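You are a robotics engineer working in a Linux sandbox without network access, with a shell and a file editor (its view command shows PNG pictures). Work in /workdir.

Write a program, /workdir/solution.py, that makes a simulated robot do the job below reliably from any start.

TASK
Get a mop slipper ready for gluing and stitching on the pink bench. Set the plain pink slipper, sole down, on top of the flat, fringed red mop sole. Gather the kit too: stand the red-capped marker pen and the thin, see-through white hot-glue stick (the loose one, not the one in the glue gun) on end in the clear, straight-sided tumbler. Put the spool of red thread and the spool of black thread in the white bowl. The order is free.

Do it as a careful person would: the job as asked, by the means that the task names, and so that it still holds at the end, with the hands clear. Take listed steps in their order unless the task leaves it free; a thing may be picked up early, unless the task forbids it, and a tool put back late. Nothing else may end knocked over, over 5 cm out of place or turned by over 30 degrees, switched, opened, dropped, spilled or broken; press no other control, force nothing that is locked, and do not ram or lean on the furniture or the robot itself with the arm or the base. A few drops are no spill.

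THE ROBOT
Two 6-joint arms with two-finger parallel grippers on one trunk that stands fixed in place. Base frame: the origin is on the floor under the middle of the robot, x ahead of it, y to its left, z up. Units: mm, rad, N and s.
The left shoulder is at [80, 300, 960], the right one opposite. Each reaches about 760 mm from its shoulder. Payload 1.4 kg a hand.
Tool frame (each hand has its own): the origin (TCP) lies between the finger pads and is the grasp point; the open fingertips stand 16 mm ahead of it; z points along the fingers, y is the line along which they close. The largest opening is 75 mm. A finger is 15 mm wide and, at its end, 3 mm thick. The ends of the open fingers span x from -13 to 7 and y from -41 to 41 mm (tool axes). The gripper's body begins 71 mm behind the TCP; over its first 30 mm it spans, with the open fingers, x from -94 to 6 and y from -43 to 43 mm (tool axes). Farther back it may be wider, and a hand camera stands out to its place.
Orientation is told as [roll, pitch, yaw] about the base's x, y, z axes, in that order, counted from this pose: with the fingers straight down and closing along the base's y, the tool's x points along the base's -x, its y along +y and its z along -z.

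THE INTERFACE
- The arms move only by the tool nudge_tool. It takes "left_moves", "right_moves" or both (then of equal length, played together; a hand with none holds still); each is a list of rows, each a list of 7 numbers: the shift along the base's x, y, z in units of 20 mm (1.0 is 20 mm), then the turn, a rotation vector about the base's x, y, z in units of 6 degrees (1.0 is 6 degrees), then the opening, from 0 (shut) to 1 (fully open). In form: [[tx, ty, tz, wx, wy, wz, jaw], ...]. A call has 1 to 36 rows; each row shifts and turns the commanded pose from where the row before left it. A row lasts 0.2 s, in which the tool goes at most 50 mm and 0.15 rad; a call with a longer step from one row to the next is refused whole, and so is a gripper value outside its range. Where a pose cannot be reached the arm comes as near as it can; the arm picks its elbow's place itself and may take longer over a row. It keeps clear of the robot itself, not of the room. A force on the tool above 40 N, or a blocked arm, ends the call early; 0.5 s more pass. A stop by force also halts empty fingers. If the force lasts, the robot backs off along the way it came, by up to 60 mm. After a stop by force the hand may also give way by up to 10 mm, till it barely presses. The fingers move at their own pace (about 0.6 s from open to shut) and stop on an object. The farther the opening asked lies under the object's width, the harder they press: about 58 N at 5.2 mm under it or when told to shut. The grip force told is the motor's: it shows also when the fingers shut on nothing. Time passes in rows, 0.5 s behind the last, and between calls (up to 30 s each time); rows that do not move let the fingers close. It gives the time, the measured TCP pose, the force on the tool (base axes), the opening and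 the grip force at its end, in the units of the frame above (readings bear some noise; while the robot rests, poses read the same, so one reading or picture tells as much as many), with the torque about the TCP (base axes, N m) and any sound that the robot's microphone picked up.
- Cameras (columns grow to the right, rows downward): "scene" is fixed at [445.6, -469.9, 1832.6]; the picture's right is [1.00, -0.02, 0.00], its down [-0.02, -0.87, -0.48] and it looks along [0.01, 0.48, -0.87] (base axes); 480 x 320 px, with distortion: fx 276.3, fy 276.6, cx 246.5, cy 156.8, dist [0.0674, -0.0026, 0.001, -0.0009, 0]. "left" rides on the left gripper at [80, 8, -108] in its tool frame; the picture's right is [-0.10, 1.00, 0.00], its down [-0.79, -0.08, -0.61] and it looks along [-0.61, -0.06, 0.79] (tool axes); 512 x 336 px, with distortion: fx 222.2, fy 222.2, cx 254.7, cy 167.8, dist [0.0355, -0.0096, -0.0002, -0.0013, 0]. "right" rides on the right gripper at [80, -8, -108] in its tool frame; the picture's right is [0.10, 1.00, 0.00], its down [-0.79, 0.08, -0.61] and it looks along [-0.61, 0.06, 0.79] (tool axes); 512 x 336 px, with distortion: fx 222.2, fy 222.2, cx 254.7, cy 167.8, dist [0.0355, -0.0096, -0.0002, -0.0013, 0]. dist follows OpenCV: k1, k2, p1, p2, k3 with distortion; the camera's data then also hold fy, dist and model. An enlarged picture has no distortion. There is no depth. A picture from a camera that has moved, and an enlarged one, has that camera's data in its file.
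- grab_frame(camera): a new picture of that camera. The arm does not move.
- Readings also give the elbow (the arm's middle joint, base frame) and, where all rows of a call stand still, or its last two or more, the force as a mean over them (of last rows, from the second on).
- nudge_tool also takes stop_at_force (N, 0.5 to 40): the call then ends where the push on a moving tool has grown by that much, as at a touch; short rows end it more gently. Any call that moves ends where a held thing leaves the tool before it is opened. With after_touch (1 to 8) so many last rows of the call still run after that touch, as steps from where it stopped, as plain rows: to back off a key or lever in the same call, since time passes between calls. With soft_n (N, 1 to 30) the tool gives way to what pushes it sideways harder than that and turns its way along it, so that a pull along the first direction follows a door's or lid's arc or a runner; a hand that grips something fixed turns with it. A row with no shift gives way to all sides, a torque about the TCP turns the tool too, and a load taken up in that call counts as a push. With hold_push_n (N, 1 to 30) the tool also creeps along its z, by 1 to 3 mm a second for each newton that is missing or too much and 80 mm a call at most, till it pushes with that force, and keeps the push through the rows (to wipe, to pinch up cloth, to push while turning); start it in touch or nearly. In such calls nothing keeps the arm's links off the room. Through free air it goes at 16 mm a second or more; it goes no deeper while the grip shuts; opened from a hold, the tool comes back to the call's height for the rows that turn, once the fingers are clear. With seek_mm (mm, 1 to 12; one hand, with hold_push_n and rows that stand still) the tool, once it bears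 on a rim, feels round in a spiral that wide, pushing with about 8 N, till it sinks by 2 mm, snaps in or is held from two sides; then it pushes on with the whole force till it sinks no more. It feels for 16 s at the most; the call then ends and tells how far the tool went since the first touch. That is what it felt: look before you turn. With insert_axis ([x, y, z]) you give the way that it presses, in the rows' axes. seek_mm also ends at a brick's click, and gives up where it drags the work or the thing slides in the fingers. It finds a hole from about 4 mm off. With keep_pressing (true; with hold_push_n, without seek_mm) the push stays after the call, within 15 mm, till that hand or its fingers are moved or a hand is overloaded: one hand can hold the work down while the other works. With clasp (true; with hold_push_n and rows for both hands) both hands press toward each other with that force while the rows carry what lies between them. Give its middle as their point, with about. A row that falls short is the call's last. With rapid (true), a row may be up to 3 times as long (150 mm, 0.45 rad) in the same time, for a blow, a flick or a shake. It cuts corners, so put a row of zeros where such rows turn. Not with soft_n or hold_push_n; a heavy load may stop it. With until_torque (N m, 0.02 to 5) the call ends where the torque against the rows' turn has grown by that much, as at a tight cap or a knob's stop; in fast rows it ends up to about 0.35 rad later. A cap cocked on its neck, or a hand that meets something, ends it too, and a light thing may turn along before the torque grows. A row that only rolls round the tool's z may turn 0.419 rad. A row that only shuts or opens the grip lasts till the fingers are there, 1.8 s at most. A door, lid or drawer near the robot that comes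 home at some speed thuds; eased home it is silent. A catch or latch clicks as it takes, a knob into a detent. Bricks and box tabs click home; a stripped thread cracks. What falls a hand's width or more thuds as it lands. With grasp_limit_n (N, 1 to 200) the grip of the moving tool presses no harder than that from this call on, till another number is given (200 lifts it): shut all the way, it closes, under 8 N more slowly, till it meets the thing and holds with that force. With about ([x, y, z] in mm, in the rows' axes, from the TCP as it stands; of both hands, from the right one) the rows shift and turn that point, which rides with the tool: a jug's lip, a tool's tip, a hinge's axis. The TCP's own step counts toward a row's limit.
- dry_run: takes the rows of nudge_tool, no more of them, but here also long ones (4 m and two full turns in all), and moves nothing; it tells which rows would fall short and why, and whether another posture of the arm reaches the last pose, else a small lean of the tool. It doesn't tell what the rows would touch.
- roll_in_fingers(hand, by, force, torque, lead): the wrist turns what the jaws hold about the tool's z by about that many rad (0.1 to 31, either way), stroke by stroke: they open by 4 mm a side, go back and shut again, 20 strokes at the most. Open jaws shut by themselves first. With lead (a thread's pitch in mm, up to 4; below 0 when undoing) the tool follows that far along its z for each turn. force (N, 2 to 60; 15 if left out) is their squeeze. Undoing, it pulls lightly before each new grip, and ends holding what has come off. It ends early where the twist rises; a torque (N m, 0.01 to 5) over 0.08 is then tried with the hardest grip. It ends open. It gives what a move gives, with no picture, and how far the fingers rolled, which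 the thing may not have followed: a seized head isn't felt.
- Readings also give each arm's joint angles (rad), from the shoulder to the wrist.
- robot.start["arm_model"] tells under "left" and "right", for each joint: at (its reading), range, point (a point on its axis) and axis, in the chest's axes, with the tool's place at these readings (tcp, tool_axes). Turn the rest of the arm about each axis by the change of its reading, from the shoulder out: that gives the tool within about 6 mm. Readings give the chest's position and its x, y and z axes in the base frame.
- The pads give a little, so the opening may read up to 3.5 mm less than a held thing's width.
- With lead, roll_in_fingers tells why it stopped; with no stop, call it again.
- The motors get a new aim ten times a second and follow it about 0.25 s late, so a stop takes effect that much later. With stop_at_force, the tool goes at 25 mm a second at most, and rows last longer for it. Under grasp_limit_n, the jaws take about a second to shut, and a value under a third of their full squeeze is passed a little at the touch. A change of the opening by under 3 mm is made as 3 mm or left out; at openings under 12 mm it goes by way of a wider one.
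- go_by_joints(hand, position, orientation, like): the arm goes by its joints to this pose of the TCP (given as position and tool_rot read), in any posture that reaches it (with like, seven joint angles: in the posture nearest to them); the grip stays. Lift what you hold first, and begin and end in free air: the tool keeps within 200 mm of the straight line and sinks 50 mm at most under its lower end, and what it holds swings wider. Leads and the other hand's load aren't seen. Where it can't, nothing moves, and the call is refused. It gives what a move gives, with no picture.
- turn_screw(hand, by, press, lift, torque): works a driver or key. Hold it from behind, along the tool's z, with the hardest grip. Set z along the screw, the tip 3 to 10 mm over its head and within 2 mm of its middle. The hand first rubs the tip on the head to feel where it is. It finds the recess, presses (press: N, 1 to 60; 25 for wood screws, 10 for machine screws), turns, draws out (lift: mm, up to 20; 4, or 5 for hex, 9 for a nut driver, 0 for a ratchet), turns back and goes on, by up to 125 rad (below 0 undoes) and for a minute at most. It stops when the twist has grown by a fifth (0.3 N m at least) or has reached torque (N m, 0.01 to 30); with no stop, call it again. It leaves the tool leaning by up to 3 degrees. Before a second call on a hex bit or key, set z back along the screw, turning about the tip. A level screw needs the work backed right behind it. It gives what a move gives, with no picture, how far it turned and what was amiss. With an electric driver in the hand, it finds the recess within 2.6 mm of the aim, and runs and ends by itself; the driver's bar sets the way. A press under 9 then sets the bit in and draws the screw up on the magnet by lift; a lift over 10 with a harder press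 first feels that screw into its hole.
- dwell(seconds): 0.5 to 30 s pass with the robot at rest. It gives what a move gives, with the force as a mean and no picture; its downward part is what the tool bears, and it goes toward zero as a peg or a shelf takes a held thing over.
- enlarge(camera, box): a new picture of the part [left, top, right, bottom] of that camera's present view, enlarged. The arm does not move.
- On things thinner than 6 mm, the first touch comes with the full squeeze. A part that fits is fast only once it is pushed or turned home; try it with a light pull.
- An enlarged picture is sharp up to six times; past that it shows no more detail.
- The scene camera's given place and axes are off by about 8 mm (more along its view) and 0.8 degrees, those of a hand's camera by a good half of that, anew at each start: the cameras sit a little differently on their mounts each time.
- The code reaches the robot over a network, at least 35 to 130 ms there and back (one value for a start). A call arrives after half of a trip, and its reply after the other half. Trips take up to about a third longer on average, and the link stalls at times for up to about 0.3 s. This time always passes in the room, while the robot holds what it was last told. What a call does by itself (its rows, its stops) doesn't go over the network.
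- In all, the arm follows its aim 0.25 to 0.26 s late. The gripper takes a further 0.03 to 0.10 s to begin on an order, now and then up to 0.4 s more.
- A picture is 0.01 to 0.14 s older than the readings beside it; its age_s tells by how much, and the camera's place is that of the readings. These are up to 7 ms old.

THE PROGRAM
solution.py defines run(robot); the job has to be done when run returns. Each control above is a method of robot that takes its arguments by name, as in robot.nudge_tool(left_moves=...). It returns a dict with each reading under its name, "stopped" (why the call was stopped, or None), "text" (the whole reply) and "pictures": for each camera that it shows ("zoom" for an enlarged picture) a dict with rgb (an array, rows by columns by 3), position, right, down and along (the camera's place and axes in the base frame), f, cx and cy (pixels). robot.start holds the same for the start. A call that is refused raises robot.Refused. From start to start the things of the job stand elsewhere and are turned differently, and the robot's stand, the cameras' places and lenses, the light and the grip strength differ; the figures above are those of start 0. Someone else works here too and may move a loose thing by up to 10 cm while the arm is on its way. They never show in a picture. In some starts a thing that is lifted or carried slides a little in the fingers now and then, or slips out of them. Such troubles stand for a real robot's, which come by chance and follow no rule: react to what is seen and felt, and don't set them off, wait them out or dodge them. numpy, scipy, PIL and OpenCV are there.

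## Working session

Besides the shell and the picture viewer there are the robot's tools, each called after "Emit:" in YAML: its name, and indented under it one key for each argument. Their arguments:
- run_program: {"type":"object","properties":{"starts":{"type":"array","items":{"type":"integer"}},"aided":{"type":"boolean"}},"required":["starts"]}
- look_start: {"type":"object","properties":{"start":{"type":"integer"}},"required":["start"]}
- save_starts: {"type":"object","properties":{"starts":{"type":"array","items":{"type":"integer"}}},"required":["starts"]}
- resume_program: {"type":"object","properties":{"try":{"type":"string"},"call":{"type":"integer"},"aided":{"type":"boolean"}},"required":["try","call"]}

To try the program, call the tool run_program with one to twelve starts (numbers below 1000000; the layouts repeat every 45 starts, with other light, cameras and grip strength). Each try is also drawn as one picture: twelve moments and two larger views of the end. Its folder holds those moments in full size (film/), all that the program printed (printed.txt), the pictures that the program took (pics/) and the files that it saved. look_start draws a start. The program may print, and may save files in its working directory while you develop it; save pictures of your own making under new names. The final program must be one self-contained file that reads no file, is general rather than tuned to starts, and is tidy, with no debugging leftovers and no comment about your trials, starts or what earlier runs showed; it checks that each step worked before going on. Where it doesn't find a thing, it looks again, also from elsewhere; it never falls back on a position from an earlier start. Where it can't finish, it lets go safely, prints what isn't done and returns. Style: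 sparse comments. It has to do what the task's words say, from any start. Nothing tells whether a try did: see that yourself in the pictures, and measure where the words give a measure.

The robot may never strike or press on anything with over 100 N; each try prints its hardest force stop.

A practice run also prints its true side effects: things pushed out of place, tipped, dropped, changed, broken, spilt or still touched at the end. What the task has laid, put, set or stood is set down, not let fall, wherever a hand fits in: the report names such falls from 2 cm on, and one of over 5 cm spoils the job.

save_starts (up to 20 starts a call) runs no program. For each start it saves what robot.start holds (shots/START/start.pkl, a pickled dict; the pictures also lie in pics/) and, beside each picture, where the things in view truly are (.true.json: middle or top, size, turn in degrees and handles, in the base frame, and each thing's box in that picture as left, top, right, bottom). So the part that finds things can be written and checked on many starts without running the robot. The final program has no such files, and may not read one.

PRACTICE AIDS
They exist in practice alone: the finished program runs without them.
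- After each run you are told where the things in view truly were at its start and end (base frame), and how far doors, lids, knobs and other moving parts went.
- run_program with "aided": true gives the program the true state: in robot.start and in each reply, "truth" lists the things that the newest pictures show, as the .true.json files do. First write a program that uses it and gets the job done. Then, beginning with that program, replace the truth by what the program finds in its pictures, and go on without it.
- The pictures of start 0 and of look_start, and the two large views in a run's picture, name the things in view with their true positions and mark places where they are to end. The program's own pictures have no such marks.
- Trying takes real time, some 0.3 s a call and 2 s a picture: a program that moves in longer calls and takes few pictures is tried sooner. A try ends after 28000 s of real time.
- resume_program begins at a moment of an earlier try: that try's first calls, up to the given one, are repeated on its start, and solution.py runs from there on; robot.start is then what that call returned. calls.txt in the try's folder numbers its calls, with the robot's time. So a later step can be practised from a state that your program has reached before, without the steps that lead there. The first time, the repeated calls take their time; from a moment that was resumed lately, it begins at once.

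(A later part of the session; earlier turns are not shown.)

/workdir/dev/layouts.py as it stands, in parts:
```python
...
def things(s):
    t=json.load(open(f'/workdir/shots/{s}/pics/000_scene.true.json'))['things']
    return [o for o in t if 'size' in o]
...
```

View /workdir/dev/lay.png

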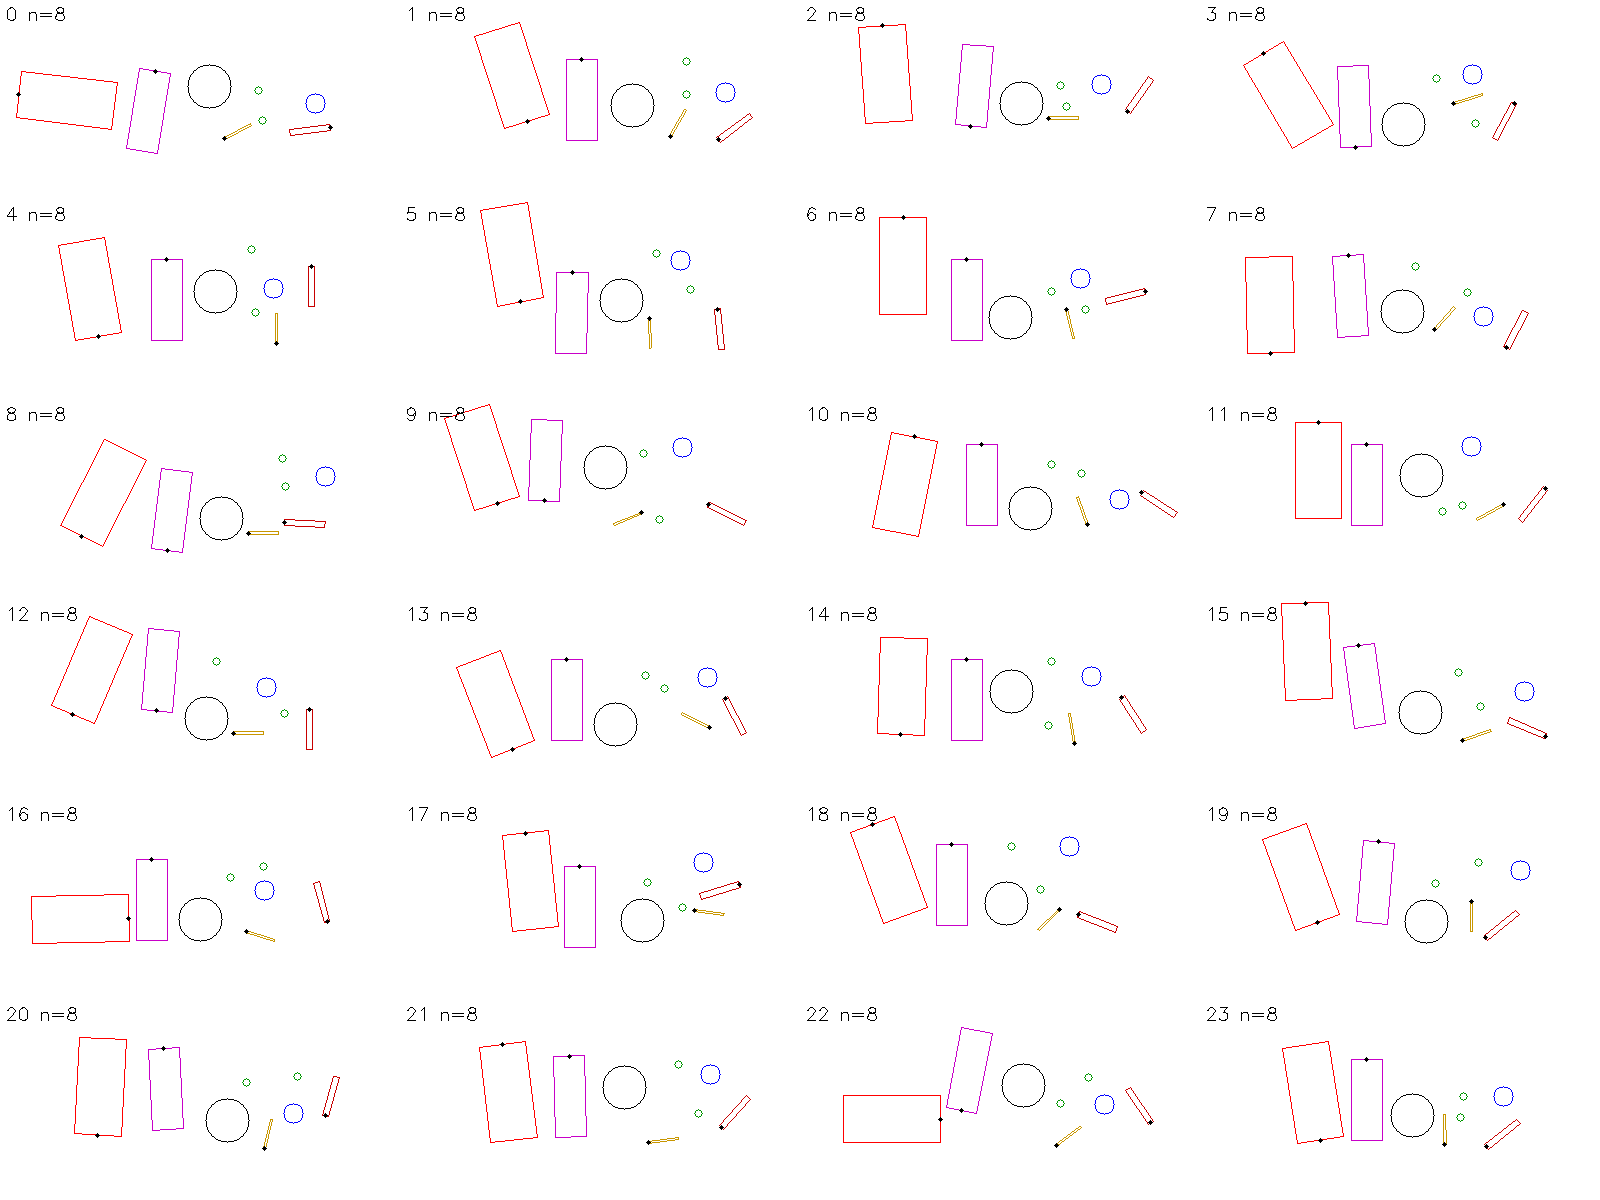

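View /workdir/dev/lay2.png

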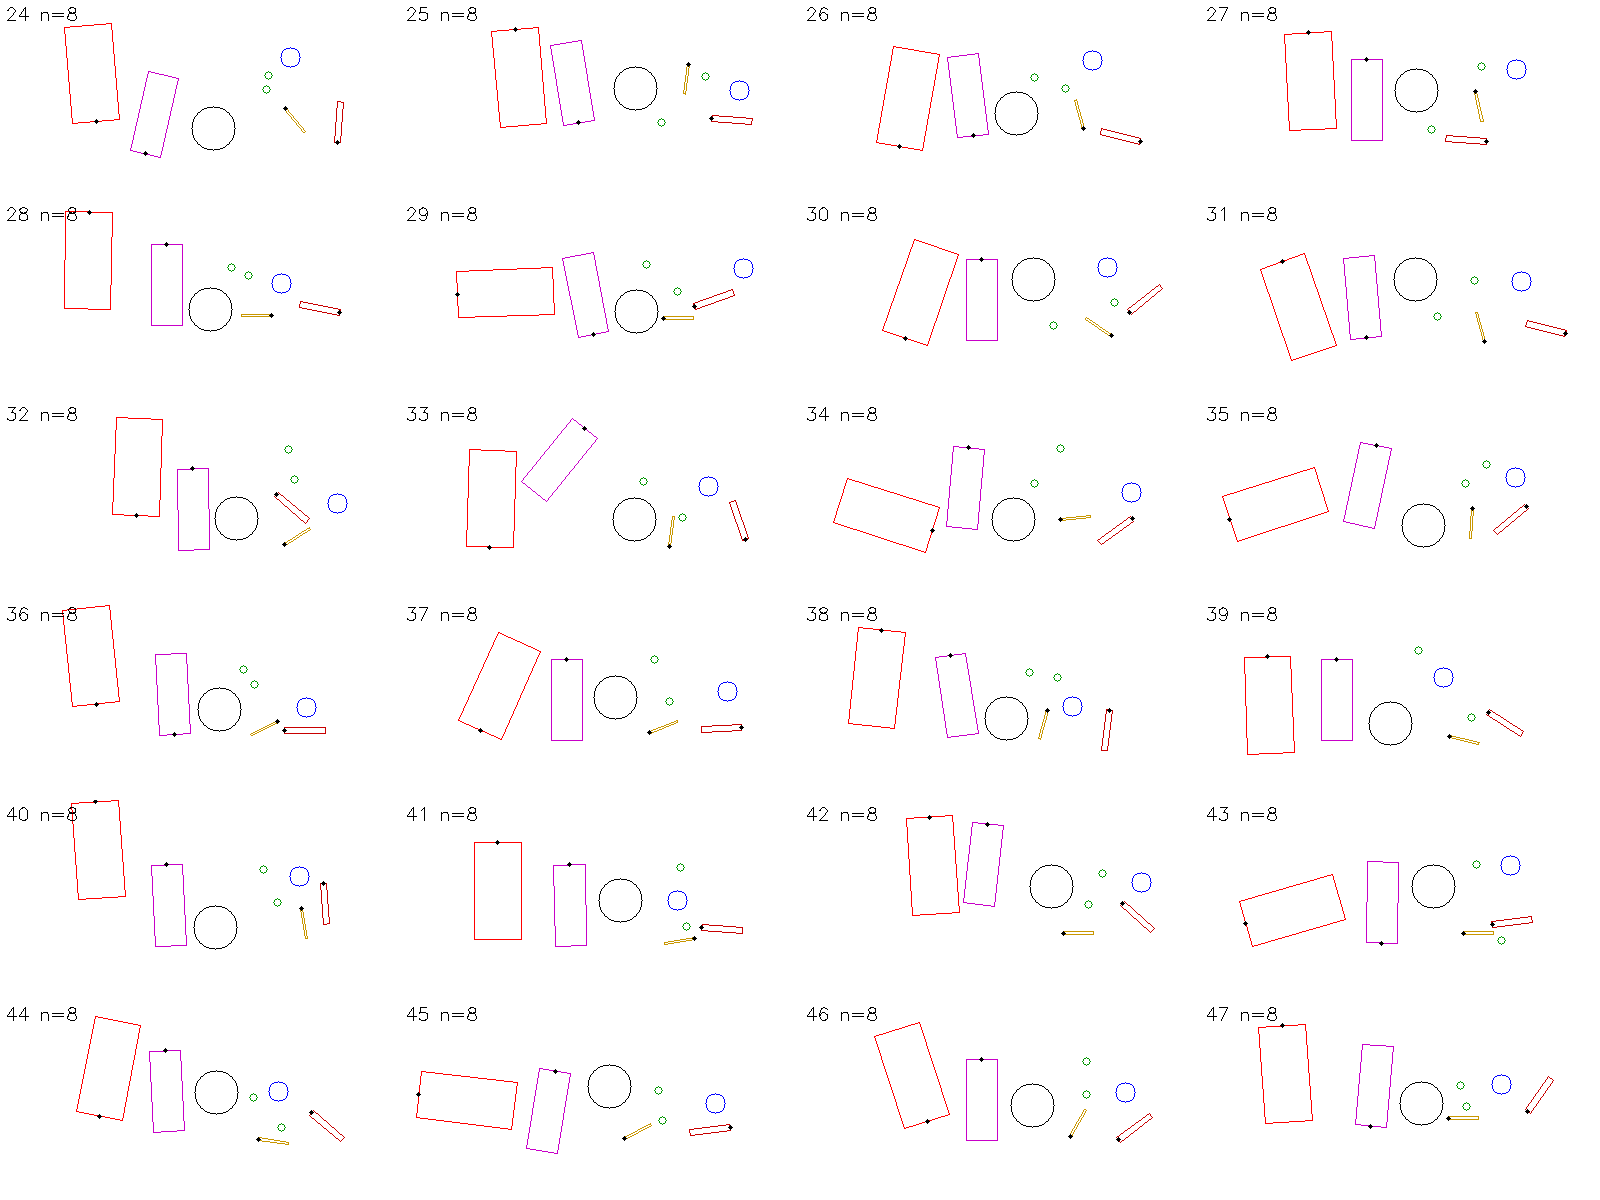

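```bash
cd /workdir; cat > dev/chk.py <<'E'
import json,pickle,numpy as np,cv2
np.set_printoptions(precision=1,suppress=True,linewidth=200)
def proj(p,X):
    R=np.array([p['right'],p['down'],p['along']]);c=(np.atleast_2d(X)-p['position'])@R.T
    x=c[:,:2]/c[:,2:]
    k1,k2,p1,p2,k3=p.get('dist',[0]*5)
    r2=(x**2).sum(1);d=1+k1*r2+k2*r2**2
    u=x[:,0]*d+2*p1*x[:,0]*x[:,1]+p2*(r2+2*x[:,0]**2);v=x[:,1]*d+p1*(r2+2*x[:,1]**2)+2*p2*x[:,0]*x[:,1]
    return np.c_[u*p['f']+p['cx'],v*p.get('fy',p['f'])+p['cy']]
ims=[]
for s in range(8):
    d=pickle.load(open(f'shots/{s}/start.pkl','rb'))
    row=[]
    for cam in('right','left'):
        p=d['pictures'][cam];im=p['rgb'][:,:,::-1].copy()
        for o in json.load(open(f'shots/{s}/pics/000_{cam}.true.json'))['things']:
            if 'box' in o and 'size' in o:
                b=o['box'];uv=proj(p,o['centre'])[0]
                print(s,cam,o['name'],uv-np.array([b[0]+b[2],b[1]+b[3]])/2)
                cv2.rectangle(im,tuple(b[:2]),tuple(b[2:]),(255,0,255),1)
                cv2.circle(im,tuple(int(x) for x in uv),3,(0,255,0),-1)
        row.append(im)
    ims.append(np.hstack(row))
cv2.imwrite('dev/a.png',np.vstack([np.hstack(ims[i:i+2]) for i in range(0,8,2)]))
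from layouts import things
for s in range(45):
    T=things(s)
    out=[]
    for o in T:
        c=o['centre'];dr=np.hypot(c[0]-60,c[1]+300);dl=np.hypot(c[0]-60,c[1]-300)
        out.append((o['name'][-5:],int(dr),int(dl)))
    print(s,sorted(out))
E
PYTHONPATH=dev python3 dev/chk.py
```

```text
Traceback (most recent call last):
  File "/workdir/dev/chk.py", line 1, in <module>
    import json,pickle,numpy as np,cv2
ModuleNotFoundError: No module named 'cv2'
```

View /workdir/dev/a.png

```text
The path /workdir/dev/a.png does not exist. Please provide a valid path.
```

```bash
cd /workdir; echo $PYTHONPATH; python3 dev/chk.py
```

```text
0 right white bowl [-13.    2.5]
0 right glue stick [-3.1  7.1]
0 right tumbler [-9.8 49. ]
0 right marker pen [-10.9   5.7]
0 left white bowl [ 27.2 -12.4]
0 left right-foot plain slipper [ 6.6 19.9]
0 left mop sole [ 7.2 -8.1]
1 right thread spool [-5.2 22.6]
1 right white bowl [-28.8   1.4]
1 right thread spool [-5.4  8.2]
1 right glue stick [-8.4  7.5]
1 right tumbler [-20.9  48.1]
1 right marker pen [-48.8  23.2]
1 right right-foot plain slipper [38.1  9.9]
1 left white bowl [-21.2   5.9]
1 left right-foot plain slipper [31.5 37.5]
1 left mop sole [21.3 33.2]
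2 right white bowl [-15.6  -5.7]
2 right tumbler [-3.3 24. ]
2 right right-foot plain slipper [30.3 11.4]
2 left thread spool [-12.9 -15.9]
2 left white bowl [-11.4  -8.1]
2 left right-foot plain slipper [-45.9  19.1]
2 left mop sole [-26.3  40. ]
3 right thread spool [-19.5 -19.4]
3 right white bowl [ 31.  -21.1]
3 right glue stick [ 22.8 -11.5]
3 right tumbler [ 9.1 22.2]
3 right marker pen [-9.6 -2.4]
3 left thread spool [-3.8 11.5]
3 left white bowl [-3.8  8.7]
3 left tumbler [-39.1  27.8]
3 left right-foot plain slipper [ 8.4 37.7]
3 left mop sole [23.9 39.1]
4 right white bowl [ -1.2 -15.7]
4 right tumbler [21.5 30.6]
4 right marker pen [ 5.1 22. ]
4 right right-foot plain slipper [ 68.4 -13.7]
4 left white bowl [  6.6 -17.1]
4 left tumbler [-64.1  14.8]
4 left right-foot plain slipper [-4.2 19.4]
4 left mop sole [-11.   30.4]
5 right white bowl [ -8.3 -10.4]
5 right thread spool [ 6.3 -3.8]
5 right glue stick [ 5.9 -0.7]
5 right tumbler [ 1.8 34.4]
5 right marker pen [8.7 1. ]
5 right right-foot plain slipper [ 74.8 -10.5]
5 right mop sole [ 57.7 -13.1]
5 left thread spool [ 42.6 -20.6]
5 left white bowl [  9.8 -11. ]
5 left right-foot plain slipper [43.9 45. ]
5 left mop sole [23.2 16. ]
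6 right white bowl [24.1 -0.1]
6 right thread spool [-1.   1.4]
6 right tumbler [ 3.2 35.4]
6 right marker pen [-20.8   4.1]
6 right right-foot plain slipper [ 71.3 -18.4]
6 right mop sole [ 86.4 -15.3]
6 left thread spool [-6.1  2.8]
6 left white bowl [-15.4   6.9]
6 left tumbler [-56.6  33. ]
6 left right-foot plain slipper [ 0.3 48.6]
6 left mop sole [15.  54.1]
7 right thread spool [2.4 6.4]
7 right white bowl [27.2  0.6]
7 right glue stick [-18.7  12.9]
7 right tumbler [12.4 16.3]
7 right marker pen [-5.8  9.5]
7 right right-foot plain slipper [ 82.7 -16.6]
7 left thread spool [  4.8 -22.8]
7 left white bowl [ 13.3 -15.7]
7 left right-foot plain slipper [-18.1  27.3]
7 left mop sole [-34.9  17.5]
0 [(' bowl', 667, 649), (' sole', 959, 572), ('ipper', 723, 508), ('mbler', 530, 825), ('r pen', 441, 758), ('spool', 493, 658), ('spool', 592, 725), ('stick', 489, 574)]
1 [(' bowl', 576, 633), (' sole', 893, 622), ('ipper', 678, 572), ('mbler', 568, 874), ('r pen', 458, 830), ('spool', 562, 775), ('spool', 672, 858), ('stick', 471, 689)]
2 [(' bowl', 599, 619), (' sole', 963, 640), ('ipper', 730, 609), ('mbler', 593, 835), ('r pen', 568, 906), ('spool', 535, 701), ('spool', 605, 740), ('stick', 500, 664)]
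3 [(' bowl', 569, 527), (' sole', 912, 570), ('ipper', 720, 526), ('mbler', 635, 795), ('r pen', 469, 760), ('spool', 471, 681), ('spool', 652, 716), ('stick', 556, 722)]
4 [(' bowl', 644, 644), (' sole', 920, 588), ('ipper', 710, 557), ('mbler', 587, 761), ('r pen', 585, 852), ('spool', 526, 662), ('spool', 729, 822), ('stick', 453, 673)]
5 [(' bowl', 604, 626), (' sole', 943, 693), ('ipper', 666, 520), ('mbler', 676, 848), ('r pen', 444, 785), ('spool', 576, 797), ('spool', 712, 821), ('stick', 467, 598)]
6 [(' bowl', 574, 559), (' sole', 937, 657), ('ipper', 710, 557), ('mbler', 618, 801), ('r pen', 555, 865), ('spool', 512, 738), ('spool', 597, 708), ('stick', 475, 667)]
7 [(' bowl', 607, 564), (' sole', 942, 554), ('ipper', 756, 560), ('mbler', 490, 716), ('r pen', 441, 774), ('spool', 579, 739), ('spool', 716, 716), ('stick', 518, 622)]
8 [(' bowl', 555, 576), (' sole', 876, 567), ('ipper', 671, 528), ('mbler', 623, 910), ('r pen', 463, 757), ('spool', 588, 793), ('spool', 683, 858), ('stick', 452, 629)]
9 [(' bowl', 730, 702), (' sole', 1008, 696), ('ipper', 857, 676), ('mbler', 717, 886), ('r pen', 498, 833), ('spool', 498, 651), ('spool', 725, 800), ('stick', 542, 588)]
10 [(' bowl', 570, 621), (' sole', 891, 595), ('ipper', 719, 619), ('mbler', 544, 844), ('r pen', 556, 940), ('spool', 634, 818), ('spool', 680, 781), ('stick', 509, 727)]
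11 [(' bowl', 681, 700), (' sole', 891, 638), ('ipper', 748, 606), ('mbler', 725, 866), ('r pen', 533, 869), ('spool', 540, 693), ('spool', 542, 636), ('stick', 502, 744)]
12 [(' bowl', 582, 550), (' sole', 955, 648), ('ipper', 799, 648), ('mbler', 597, 748), ('r pen', 441, 756), ('spool', 498, 725), ('spool', 729, 734), ('stick', 470, 594)]
13 [(' bowl', 549, 549), (' sole', 874, 535), ('ipper', 710, 557), ('mbler', 614, 864), ('r pen', 495, 851), ('spool', 593, 741), ('spool', 651, 739), ('stick', 472, 738)]
14 [(' bowl', 648, 638), (' sole', 893, 590), ('ipper', 710, 557), ('mbler', 621, 832), ('r pen', 500, 849), ('spool', 493, 612), ('spool', 691, 789), ('stick', 458, 661)]
15 [(' bowl', 571, 589), (' sole', 963, 704), ('ipper', 750, 601), ('mbler', 571, 874), ('r pen', 451, 807), ('spool', 526, 733), ('spool', 651, 774), ('stick', 432, 658)]
16 [(' bowl', 590, 536), (' sole', 887, 499), ('ipper', 743, 547), ('mbler', 588, 737), ('r pen', 536, 845), ('spool', 663, 708), ('spool', 667, 799), ('stick', 445, 616)]
17 [(' bowl', 516, 612), (' sole', 838, 603), ('ipper', 664, 547), ('mbler', 666, 893), ('r pen', 574, 865), ('spool', 521, 736), ('spool', 628, 723), ('stick', 498, 790)]
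18 [(' bowl', 624, 594), (' sole', 963, 652), ('ipper', 780, 596), ('mbler', 726, 863), ('r pen', 467, 740), ('spool', 614, 693), ('spool', 784, 775), ('stick', 510, 630)]
19 [(' bowl', 538, 578), (' sole', 917, 621), ('ipper', 738, 622), ('mbler', 639, 912), ('r pen', 456, 744), ('spool', 639, 700), ('spool', 671, 840), ('stick', 496, 687)]
20 [(' bowl', 538, 583), (' sole', 897, 589), ('ipper', 739, 591), ('mbler', 496, 747), ('r pen', 558, 880), ('spool', 619, 844), ('spool', 629, 723), ('stick', 443, 639)]
21 [(' bowl', 642, 669), (' sole', 866, 568), ('ipper', 711, 571), ('mbler', 624, 877), ('r pen', 508, 859), ('spool', 494, 761), ('spool', 663, 834), ('stick', 426, 613)]
22 [(' bowl', 648, 674), (' sole', 854, 488), ('ipper', 782, 655), ('mbler', 525, 796), ('r pen', 532, 884), ('spool', 548, 695), ('spool', 617, 821), ('stick', 437, 636)]
23 [(' bowl', 578, 567), (' sole', 852, 566), ('ipper', 710, 557), ('mbler', 552, 810), ('r pen', 426, 729), ('spool', 505, 660), ('spool', 570, 719), ('stick', 485, 595)]
24 [(' bowl', 540, 533), (' sole', 948, 638), ('ipper', 703, 502), ('mbler', 684, 876), ('r pen', 479, 852), ('spool', 589, 743), ('spool', 633, 783), ('stick', 473, 736)]
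25 [(' bowl', 622, 685), (' sole', 871, 614), ('ipper', 743, 618), ('mbler', 583, 914), ('r pen', 481, 836), ('spool', 486, 649), ('spool', 617, 862), ('stick', 613, 813)]
26 [(' bowl', 575, 580), (' sole', 852, 547), ('ipper', 717, 572), ('mbler', 672, 873), ('r pen', 422, 775), ('spool', 593, 744), ('spool', 658, 716), ('stick', 499, 712)]
27 [(' bowl', 643, 648), (' sole', 885, 604), ('ipper', 710, 557), ('mbler', 643, 905), ('r pen', 426, 621), ('spool', 504, 566), ('spool', 656, 835), ('stick', 525, 729)]
28 [(' bowl', 598, 583), (' sole', 985, 682), ('ipper', 748, 606), ('mbler', 599, 790), ('r pen', 514, 827), ('spool', 649, 744), ('spool', 692, 737), ('stick', 513, 656)]
29 [(' bowl', 551, 626), (' sole', 871, 567), ('ipper', 684, 592), ('mbler', 657, 973), ('r pen', 541, 830), ('spool', 577, 763), ('spool', 687, 774), ('stick', 488, 700)]
30 [(' bowl', 654, 709), (' sole', 834, 565), ('ipper', 678, 572), ('mbler', 650, 890), ('r pen', 558, 912), ('spool', 486, 624), ('spool', 532, 826), ('stick', 450, 733)]
31 [(' bowl', 675, 678), (' sole', 860, 523), ('ipper', 724, 562), ('mbler', 604, 889), ('r pen', 465, 860), ('spool', 535, 613), ('spool', 614, 785), ('stick', 457, 686)]
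32 [(' bowl', 532, 606), (' sole', 856, 651), ('ipper', 630, 557), ('mbler', 537, 881), ('r pen', 515, 757), ('spool', 609, 829), ('spool', 711, 893), ('stick', 418, 710)]
33 [(' bowl', 529, 599), (' sole', 896, 555), ('ipper', 829, 682), ('mbler', 586, 847), ('r pen', 484, 855), ('spool', 487, 713), ('spool', 636, 719), ('stick', 449, 655)]
34 [(' bowl', 564, 560), (' sole', 877, 505), ('ipper', 744, 595), ('mbler', 572, 890), ('r pen', 439, 772), ('spool', 640, 698), ('spool', 728, 844), ('stick', 489, 695)]
35 [(' bowl', 529, 561), (' sole', 927, 550), ('ipper', 746, 605), ('mbler', 616, 884), ('r pen', 475, 781), ('spool', 609, 757), ('spool', 662, 852), ('stick', 474, 671)]
36 [(' bowl', 582, 599), (' sole', 989, 695), ('ipper', 712, 581), ('mbler', 514, 793), ('r pen', 440, 744), ('spool', 614, 731), ('spool', 672, 752), ('stick', 465, 644)]
37 [(' bowl', 626, 626), (' sole', 900, 591), ('ipper', 710, 557), ('mbler', 572, 881), ('r pen', 449, 792), ('spool', 547, 720), ('spool', 694, 800), ('stick', 469, 644)]
38 [(' bowl', 582, 550), (' sole', 977, 633), ('ipper', 743, 565), ('mbler', 529, 714), ('r pen', 439, 749), ('spool', 635, 758), ('spool', 680, 721), ('stick', 502, 604)]
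39 [(' bowl', 598, 509), (' sole', 944, 555), ('ipper', 778, 541), ('mbler', 647, 730), ('r pen', 463, 757), ('spool', 494, 685), ('spool', 760, 770), ('stick', 428, 616)]
40 [(' bowl', 538, 540), (' sole', 986, 712), ('ipper', 691, 542), ('mbler', 618, 847), ('r pen', 531, 849), ('spool', 539, 736), ('spool', 656, 791), ('stick', 461, 754)]
41 [(' bowl', 607, 624), (' sole', 895, 577), ('ipper', 688, 543), ('mbler', 547, 740), ('r pen', 445, 791), ('spool', 455, 701), ('spool', 652, 828), ('stick', 411, 653)]
42 [(' bowl', 611, 720), (' sole', 870, 655), ('ipper', 773, 687), ('mbler', 611, 937), ('r pen', 495, 856), ('spool', 526, 756), ('spool', 630, 863), ('stick', 439, 667)]
43 [(' bowl', 631, 687), (' sole', 870, 516), ('ipper', 669, 564), ('mbler', 655, 900), ('r pen', 467, 779), ('spool', 406, 715), ('spool', 663, 828), ('stick', 439, 667)]
44 [(' bowl', 638, 642), (' sole', 917, 646), ('ipper', 731, 586), ('mbler', 573, 764), ('r pen', 458, 811), ('spool', 453, 687), ('spool', 573, 693), ('stick', 416, 639)]
```

View /workdir/dev/a.png

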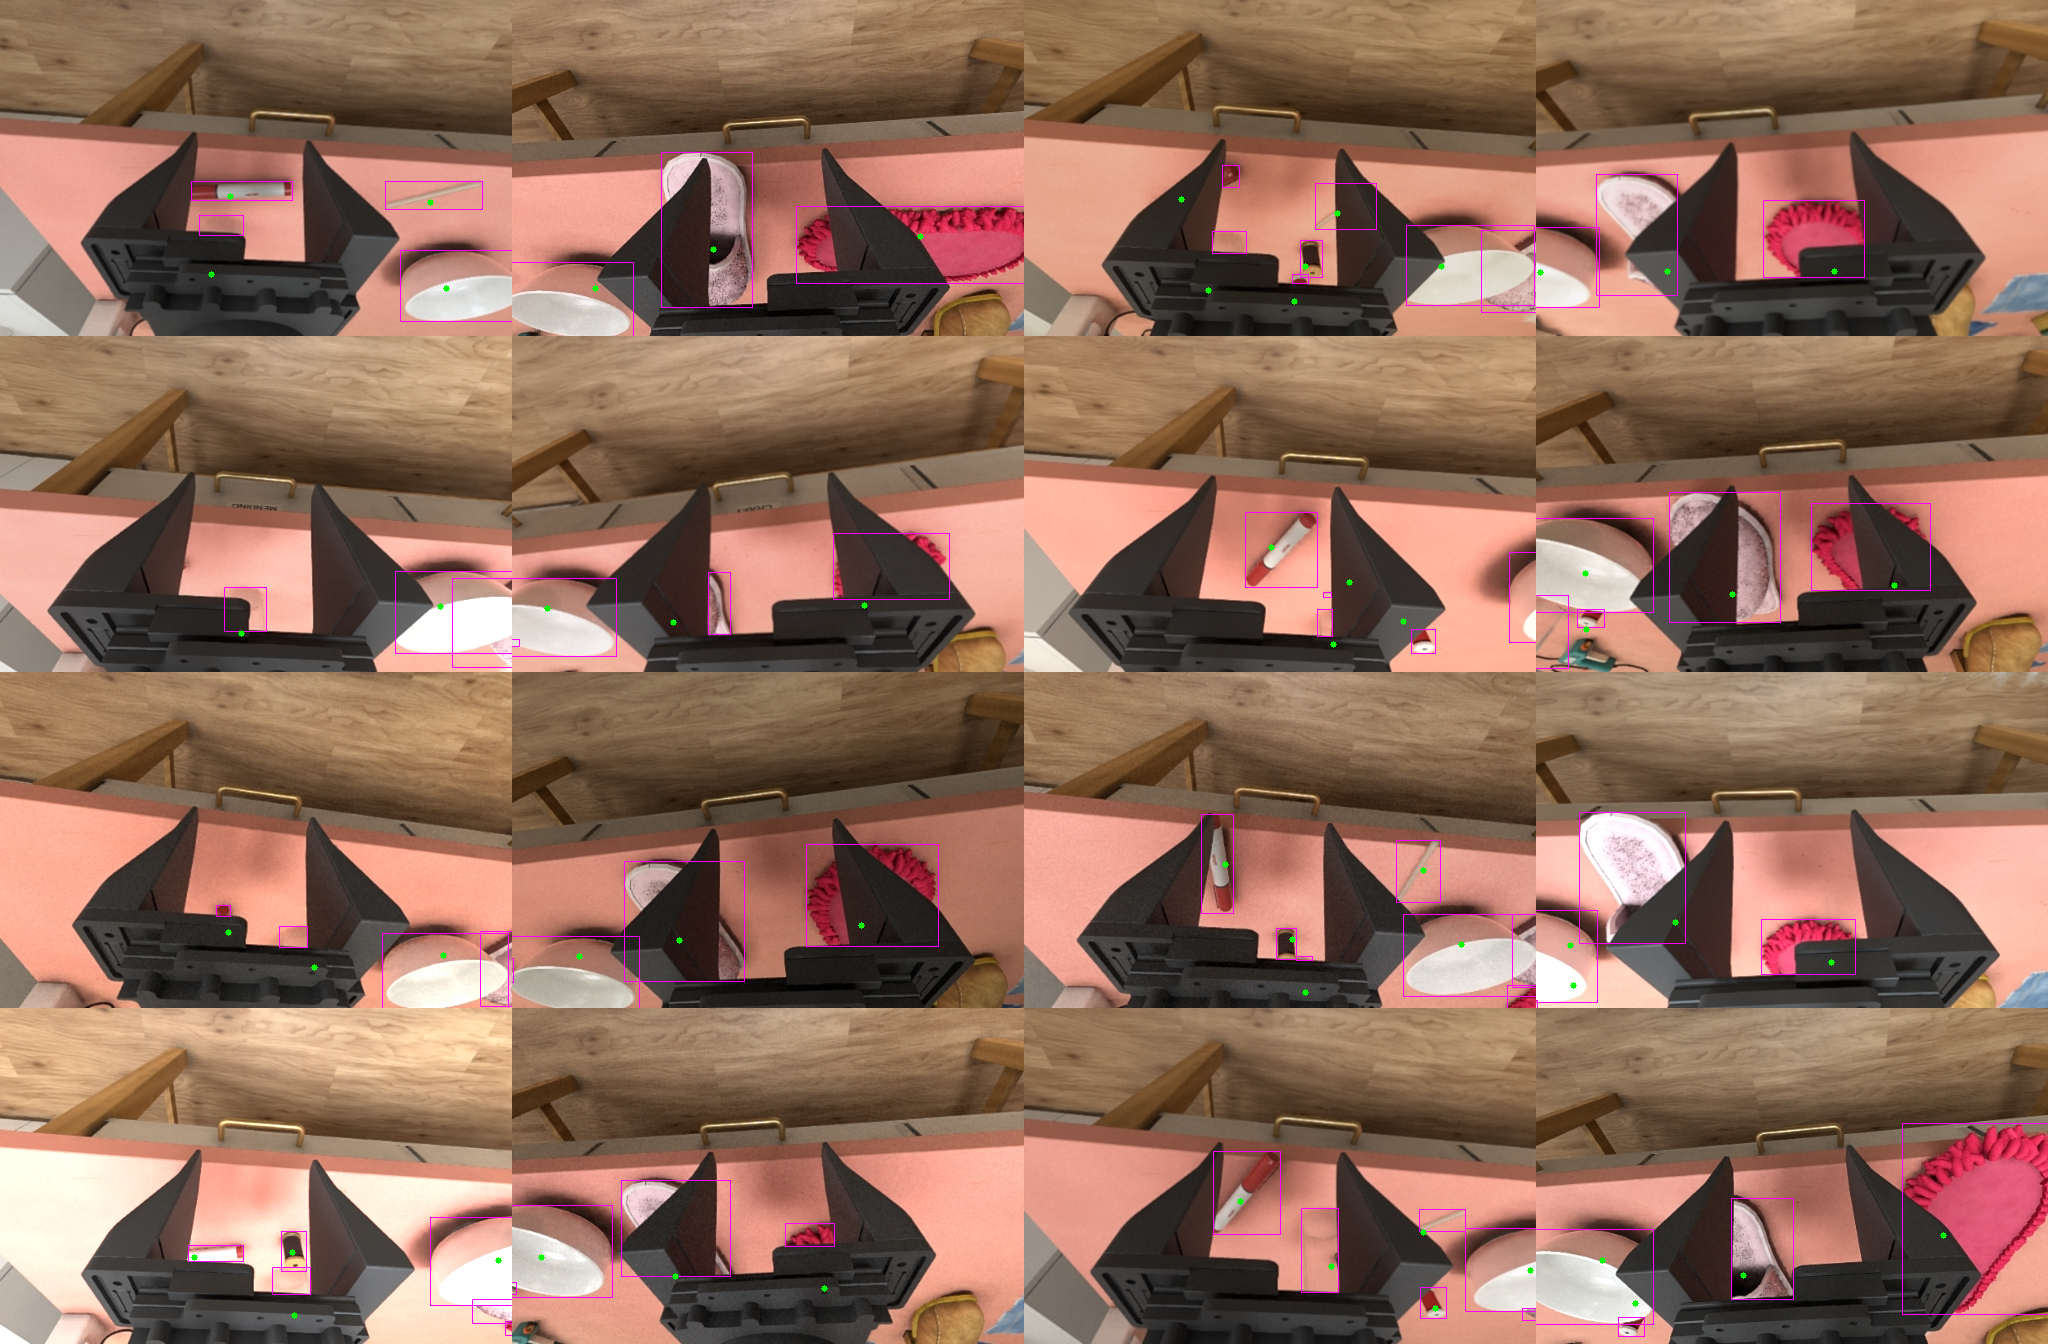

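```bash
cd /workdir; cat > dev/core0.py <<'E'
import pickle, time
import numpy as np, cv2
from scipy.spatial.transform import Rotation as Rot
DOWN = np.diag([-1., 1., -1.])
def rot(v): return Rot.from_rotvec(v).as_matrix()
def rotvec(R): return Rot.from_matrix(R).as_rotvec()
def rx(a): return rot([a,0,0])
def ry(a): return rot([0,a,0])
def rz(a): return rot([0,0,a])
SIDE = {'left': 1, 'right': -1}
L1, L2, L3 = 264.0, 252.3, 73.8
WRIST = np.array([-43.3, 0, -166.7])
def fk(hand, q):
    a, s, f, t, y, r = q   # azimuth, upper arm, forearm, wrist link (from vertical), wrist yaw, roll
    A = rz(a)
    d = lambda x: A @ np.array([np.sin(x), 0, np.cos(x)])
    S = np.array([60, 300*SIDE[hand], 960]) + A @ [20, 0, 0]
    E = S + L1*d(s); J = E + L2*d(f); W = J + L3*d(t)
    R = A @ ry(t) @ rx(y) @ rz(r)
    return W - R @ WRIST, R
def ik(hand, p, R):
    W = p + R @ WRIST - np.array([60, 300*SIDE[hand], 960])
    a = np.arctan2(W[1], W[0])
    M = rz(-a) @ R
    y = -np.arcsin(M[1, 2]); t = np.arctan2(M[0, 2], M[2, 2]) % (2*np.pi); r = np.arctan2(M[1, 0], M[1, 1])
    u = np.hypot(W[0], W[1]) - 20 - L3*np.sin(t); v = W[2] - L3*np.cos(t)
    D = np.hypot(u, v)
    if D > L1 + L2: return None
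    b = np.arctan2(u, v)
    s = b - np.arccos((L1**2 + D*D - L2**2)/(2*L1*D)); f = b + np.arccos((L2**2 + D*D - L1**2)/(2*L2*D))
    return np.array([a, s, f, t, y, r])
def pose_of(rep, hand):
    return np.array(rep[hand+'_position'], float), Rot.from_euler('xyz', rep[hand+'_tool_rot']).as_matrix() @ DOWN
def aim(hand, p, pitch, roll=0., side=0.):
    a = np.arctan2(p[1]-300*SIDE[hand], p[0]-60)
    return rz(a+side) @ ry(np.pi - pitch) @ rz(roll)
class Rig:
    def __init__(s, robot):
        s.r = robot; s.last = robot.start; s.log = [('start', None, robot.start)]
        s.cmd = {h: pose_of(robot.start, h) for h in SIDE}; s.jaw = {h: 1. for h in SIDE}
    def call(s, name, tag=None, **k):
        t=time.time()
        rep = getattr(s.r, name)(**k); s.log.append((name, dict(k, tag=tag, cmd=dict(s.cmd), dt=time.time()-t), rep))
        if 'left_position' in rep: s.last = rep
        return rep
    def go(s, goals, jaw=None, step=40., hold=1, tag=None, **k):
        n = 1
        for h, (p, R) in goals.items():
            n = max(n, int(np.ceil(np.linalg.norm(p-s.cmd[h][0])/step)), int(np.ceil(np.linalg.norm(rotvec(R@s.cmd[h][1].T))/0.13)))
        mv = {}
        for h, (p, R) in goals.items():
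            if jaw is not None: s.jaw[h] = jaw
            row = list((p-s.cmd[h][0])/n/20) + list(rotvec(R@s.cmd[h][1].T)/n/np.radians(6)) + [s.jaw[h]]
            mv[h+'_moves'] = [[float(x) for x in row]]*n + [[0]*6+[s.jaw[h]]]*hold
            s.cmd[h] = (np.array(p, float), R)
        rep = s.call('nudge_tool', tag=tag, **mv, **k)
        for h in goals:
            p, R = pose_of(rep, h)
            print(tag, h, 't', rep['t'], 'err', np.round(p-s.cmd[h][0], 1), np.round(np.degrees(rotvec(R@s.cmd[h][1].T)), 2), 'F', rep[h+'_ft_force'], rep[h+'_finger_gap'], rep['stopped'], list(rep['pictures']) if rep.get('pictures') else None)
        return rep
    def save(s):
        pickle.dump(s.log, open('log.pkl', 'wb'))
E
cat > dev/ex1.py <<'E'
def run(robot):
    g = Rig(robot)
    try:
        print(robot.start.keys()); print(robot.start.get('truth'))
        P = {h: np.array([330., 300*SIDE[h], 1000]) for h in SIDE}
        rep = g.go({h: (P[h], DOWN) for h in SIDE}, tag='up'); print(rep['text'])
        g.go({h: (P[h], DOWN) for h in SIDE}, tag='same')
        g.go({h: (P[h], DOWN) for h in SIDE}, tag='same')
        pic = robot.start['pictures']['scene']
        Rc = np.array([pic['right'], pic['down'], pic['along']])
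        def zoom(X, w):
            c = Rc @ (np.array(X)-pic['position']); u = c[:2]/c[2]*pic['f']+[pic['cx'], pic['cy']]
            r = g.call('enlarge', camera='scene', box=[float(u[0]-w/2), float(u[1]-w/3), float(u[0]+w/2), float(u[1]+w/3)])
            return r
        r = zoom([600, -220, 820], 160); print(r['text'], r.keys(), {k: v for k, v in r['pictures']['zoom'].items() if k != 'rgb'}, r['pictures']['zoom']['rgb'].shape)
        for o in robot.start['truth']:
            if o['name'] in ('tumbler', 'mop sole', 'right-foot plain slipper', 'glue stick'): zoom(o['centre'], 90)
        for x, z, pitch in ((480, 1050, 0.), (500, 1000, 0.5), (600, 1000, 1.0), (650, 1000, 1.5)):
            goals = {}
            for h in SIDE:
                p = np.array([x, 250*SIDE[h], z]); goals[h] = (p, aim(h, p, pitch)); print(ik(h, *goals[h]))
            g.go(goals, tag='pose')
            for h in SIDE: g.call('grab_frame', camera=h)
        g.call('grab_frame', camera='scene')
        for h in SIDE:
            zoom(g.cmd[h][0]+[-60,0,0], 100)
    finally:
        g.save()
E
cat dev/core0.py dev/ex1.py > solution.py
```

```text
(no output)
```

Emit:
run_program:
  starts: [1]
  aided: true

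```text
start 1: the program ran to its end; ended at 12 s after 23 calls; force stops 0; side effects: none; picture: runs/005_start1/film.png
truly, at the start (base frame, mm): thread spool middle [730.0, -237.0, 821.0], turned -134.0 degrees; white bowl middle [583.0, -58.0, 831.0], turned -86.0 degrees; thread spool middle [619.0, -237.0, 821.0], turned -105.0 degrees; glue stick middle [523.0, -211.0, 803.0], turned 150.0 degrees; tumbler middle [624.0, -368.0, 855.0], turned -164.0 degrees; marker pen middle [508.0, -399.0, 809.0], turned 127.0 degrees; right-foot plain slipper middle [600.0, 111.0, 834.0], turned 0.0 degrees; mop sole middle [681.0, 343.0, 808.0], turned -162.0 degrees; mending drawer middle [670.0, -333.0, 673.0], slid to 0.0 (shut 0.0, open 340.0); craft drawer middle [670.0, 200.0, 673.0], slid to 0.0 (shut 0.0, open 340.0)
truly, at the end (base frame, mm): thread spool middle [730.0, -237.0, 821.0], turned -134.0 degrees; white bowl middle [583.0, -58.0, 831.0], turned -86.0 degrees; thread spool middle [619.0, -237.0, 821.0], turned -105.0 degrees; glue stick middle [523.0, -211.0, 803.0], turned 150.0 degrees; tumbler middle [624.0, -368.0, 855.0], turned -164.0 degrees; marker pen middle [508.0, -399.0, 809.0], turned 127.0 degrees; right-foot plain slipper middle [600.0, 111.0, 834.0], turned 0.0 degrees; mop sole middle [681.0, 343.0, 808.0], turned -162.0 degrees; glue gun trigger middle [935.0, -356.0, 816.0], slid to -0.0 (shut 0.0, open 14.0); glue gun middle [929.0, -349.0, 816.0], turned 128.0 degrees; suede boot middle [861.0, 552.0, 894.0], turned 172.0 degrees
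truly, parts that move: mending drawer slides from 0 (shut) to 340 (open) mm: 0 at the start, 0 to 0 on the way, 0 at the end; craft drawer slides from 0 (shut) to 340 (open) mm: 0 at the start, 0 to 0 on the way, 0 at the end; glue gun trigger slides from 0 (shut) to 14 (open) mm: -0 at the start, -0 to -0 on the way, -0 at the end
er_gap: 74.9
right_finger_force: 0.1
right_joint angles: [-0.005, 0.173, 0.0, 1.58, 1.4, 1.566, -0.003]
right_elbow: [125.0, -300.0, 1219.9]
left joints allow a turn about the tool's z of: [2.094, -2.094]
right joints allow a turn about the tool's z of: [2.094, -2.094]
chest position: [0.0, -0.0, 960.0]
chest axes: [[1.0, 0.0, 0.0], [0.0, 1.0, 0.0], [0.0, 0.0, 1.0]]
same left t 2.6 err [-1.2 -0.3 -5.9] [ 0.12  0.52 -0.12] F [-0.4, -0.5, -2.0] 74.9 None None
same right t 2.6 err [ 0.7 -0.3 -4.9] [ 0.29  0.57 -0.  ] F [0.3, 0.4, -2.2] 74.9 None None
same left t 3.6 err [-1.2 -0.3 -5.9] [ 0.12  0.52 -0.12] F [0.3, -1.0, -1.5] 74.9 None None
same right t 3.6 err [ 0.7 -0.3 -4.9] [ 0.29  0.57 -0.  ] F [0.1, 0.7, -2.4] 74.9 None None
3.02 times; it has an f, cx and cy of its own dict_keys(['stopped', 'text', '3.02 times; it has an f, cx and cy of its own', 'truth', 'pictures']) {'position': array([ 542.6, -857.6, 1543.6]), 'right': array([0.9965, 0.0841, 0.    ]), 'down': array([ 0.0546, -0.6467, -0.7608]), 'along': array([-0.064 ,  0.7581, -0.649 ]), 'f': 1019.5, 'cx': 122.2, 'cy': 9.5, 'age_s': 0.061} (320, 480, 3)
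None
None
pose left t 5.4 err [-98.9  34.5 -34.1] [ 0.02 -0.52  4.5 ] F [-7.7, 0.9, -4.2] 74.9 None None
pose right t 5.4 err [-99.1 -35.6 -33.9] [ 0.13 -0.22 -4.38] F [-9.0, -1.3, -5.2] 74.9 None None
[-1.13150982e-01  3.66085083e-01  1.47030442e+00  2.64159265e+00
  4.02731688e-18  2.43148590e-18]
[ 1.13150982e-01  3.66085083e-01  1.47030442e+00  2.64159265e+00
 -4.02731688e-18 -2.43148590e-18]
pose left t 7.3 err [-99.1  33.2 -35.5] [-1.87  0.7   4.07] F [4.4, -1.3, 2.1] 74.9 None None
pose right t 7.3 err [-96.9 -34.  -34.6] [ 1.94  0.36 -4.04] F [4.5, 0.7, 1.4] 74.9 None None
[-9.23293347e-02  3.65094229e-01  1.73089835e+00  2.14159265e+00
  2.55657228e-17  1.84909996e-17]
[ 9.23293347e-02  3.65094229e-01  1.73089835e+00  2.14159265e+00
 -2.55657228e-17 -1.84909996e-17]
pose left t 9.2 err [-100.1   32.   -31.9] [-3.62  0.08  2.34] F [-2.9, -0.4, -0.1] 74.9 None None
pose right t 9.2 err [-100.7  -32.   -28.7] [ 3.34 -0.08 -2.37] F [0.4, -0.2, 1.4] 74.9 None None
[-8.45437555e-02  4.78626254e-01  2.13131944e+00  1.64159265e+00
  8.40349603e-18  5.07941833e-19]
[ 8.45437555e-02  4.78626254e-01  2.13131944e+00  1.64159265e+00
 -8.40349603e-18 -5.07941833e-19]
pose left t 11.3 err [-99.8  32.1 -29.4] [-4.28 -0.21  0.07] F [0.1, 0.2, 2.9] 74.9 None None
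pose right t 11.3 err [-99.6 -31.7 -28.1] [ 4.11 -0.06 -0.29] F [-0.2, 0.7, 2.2] 74.9 None None
```

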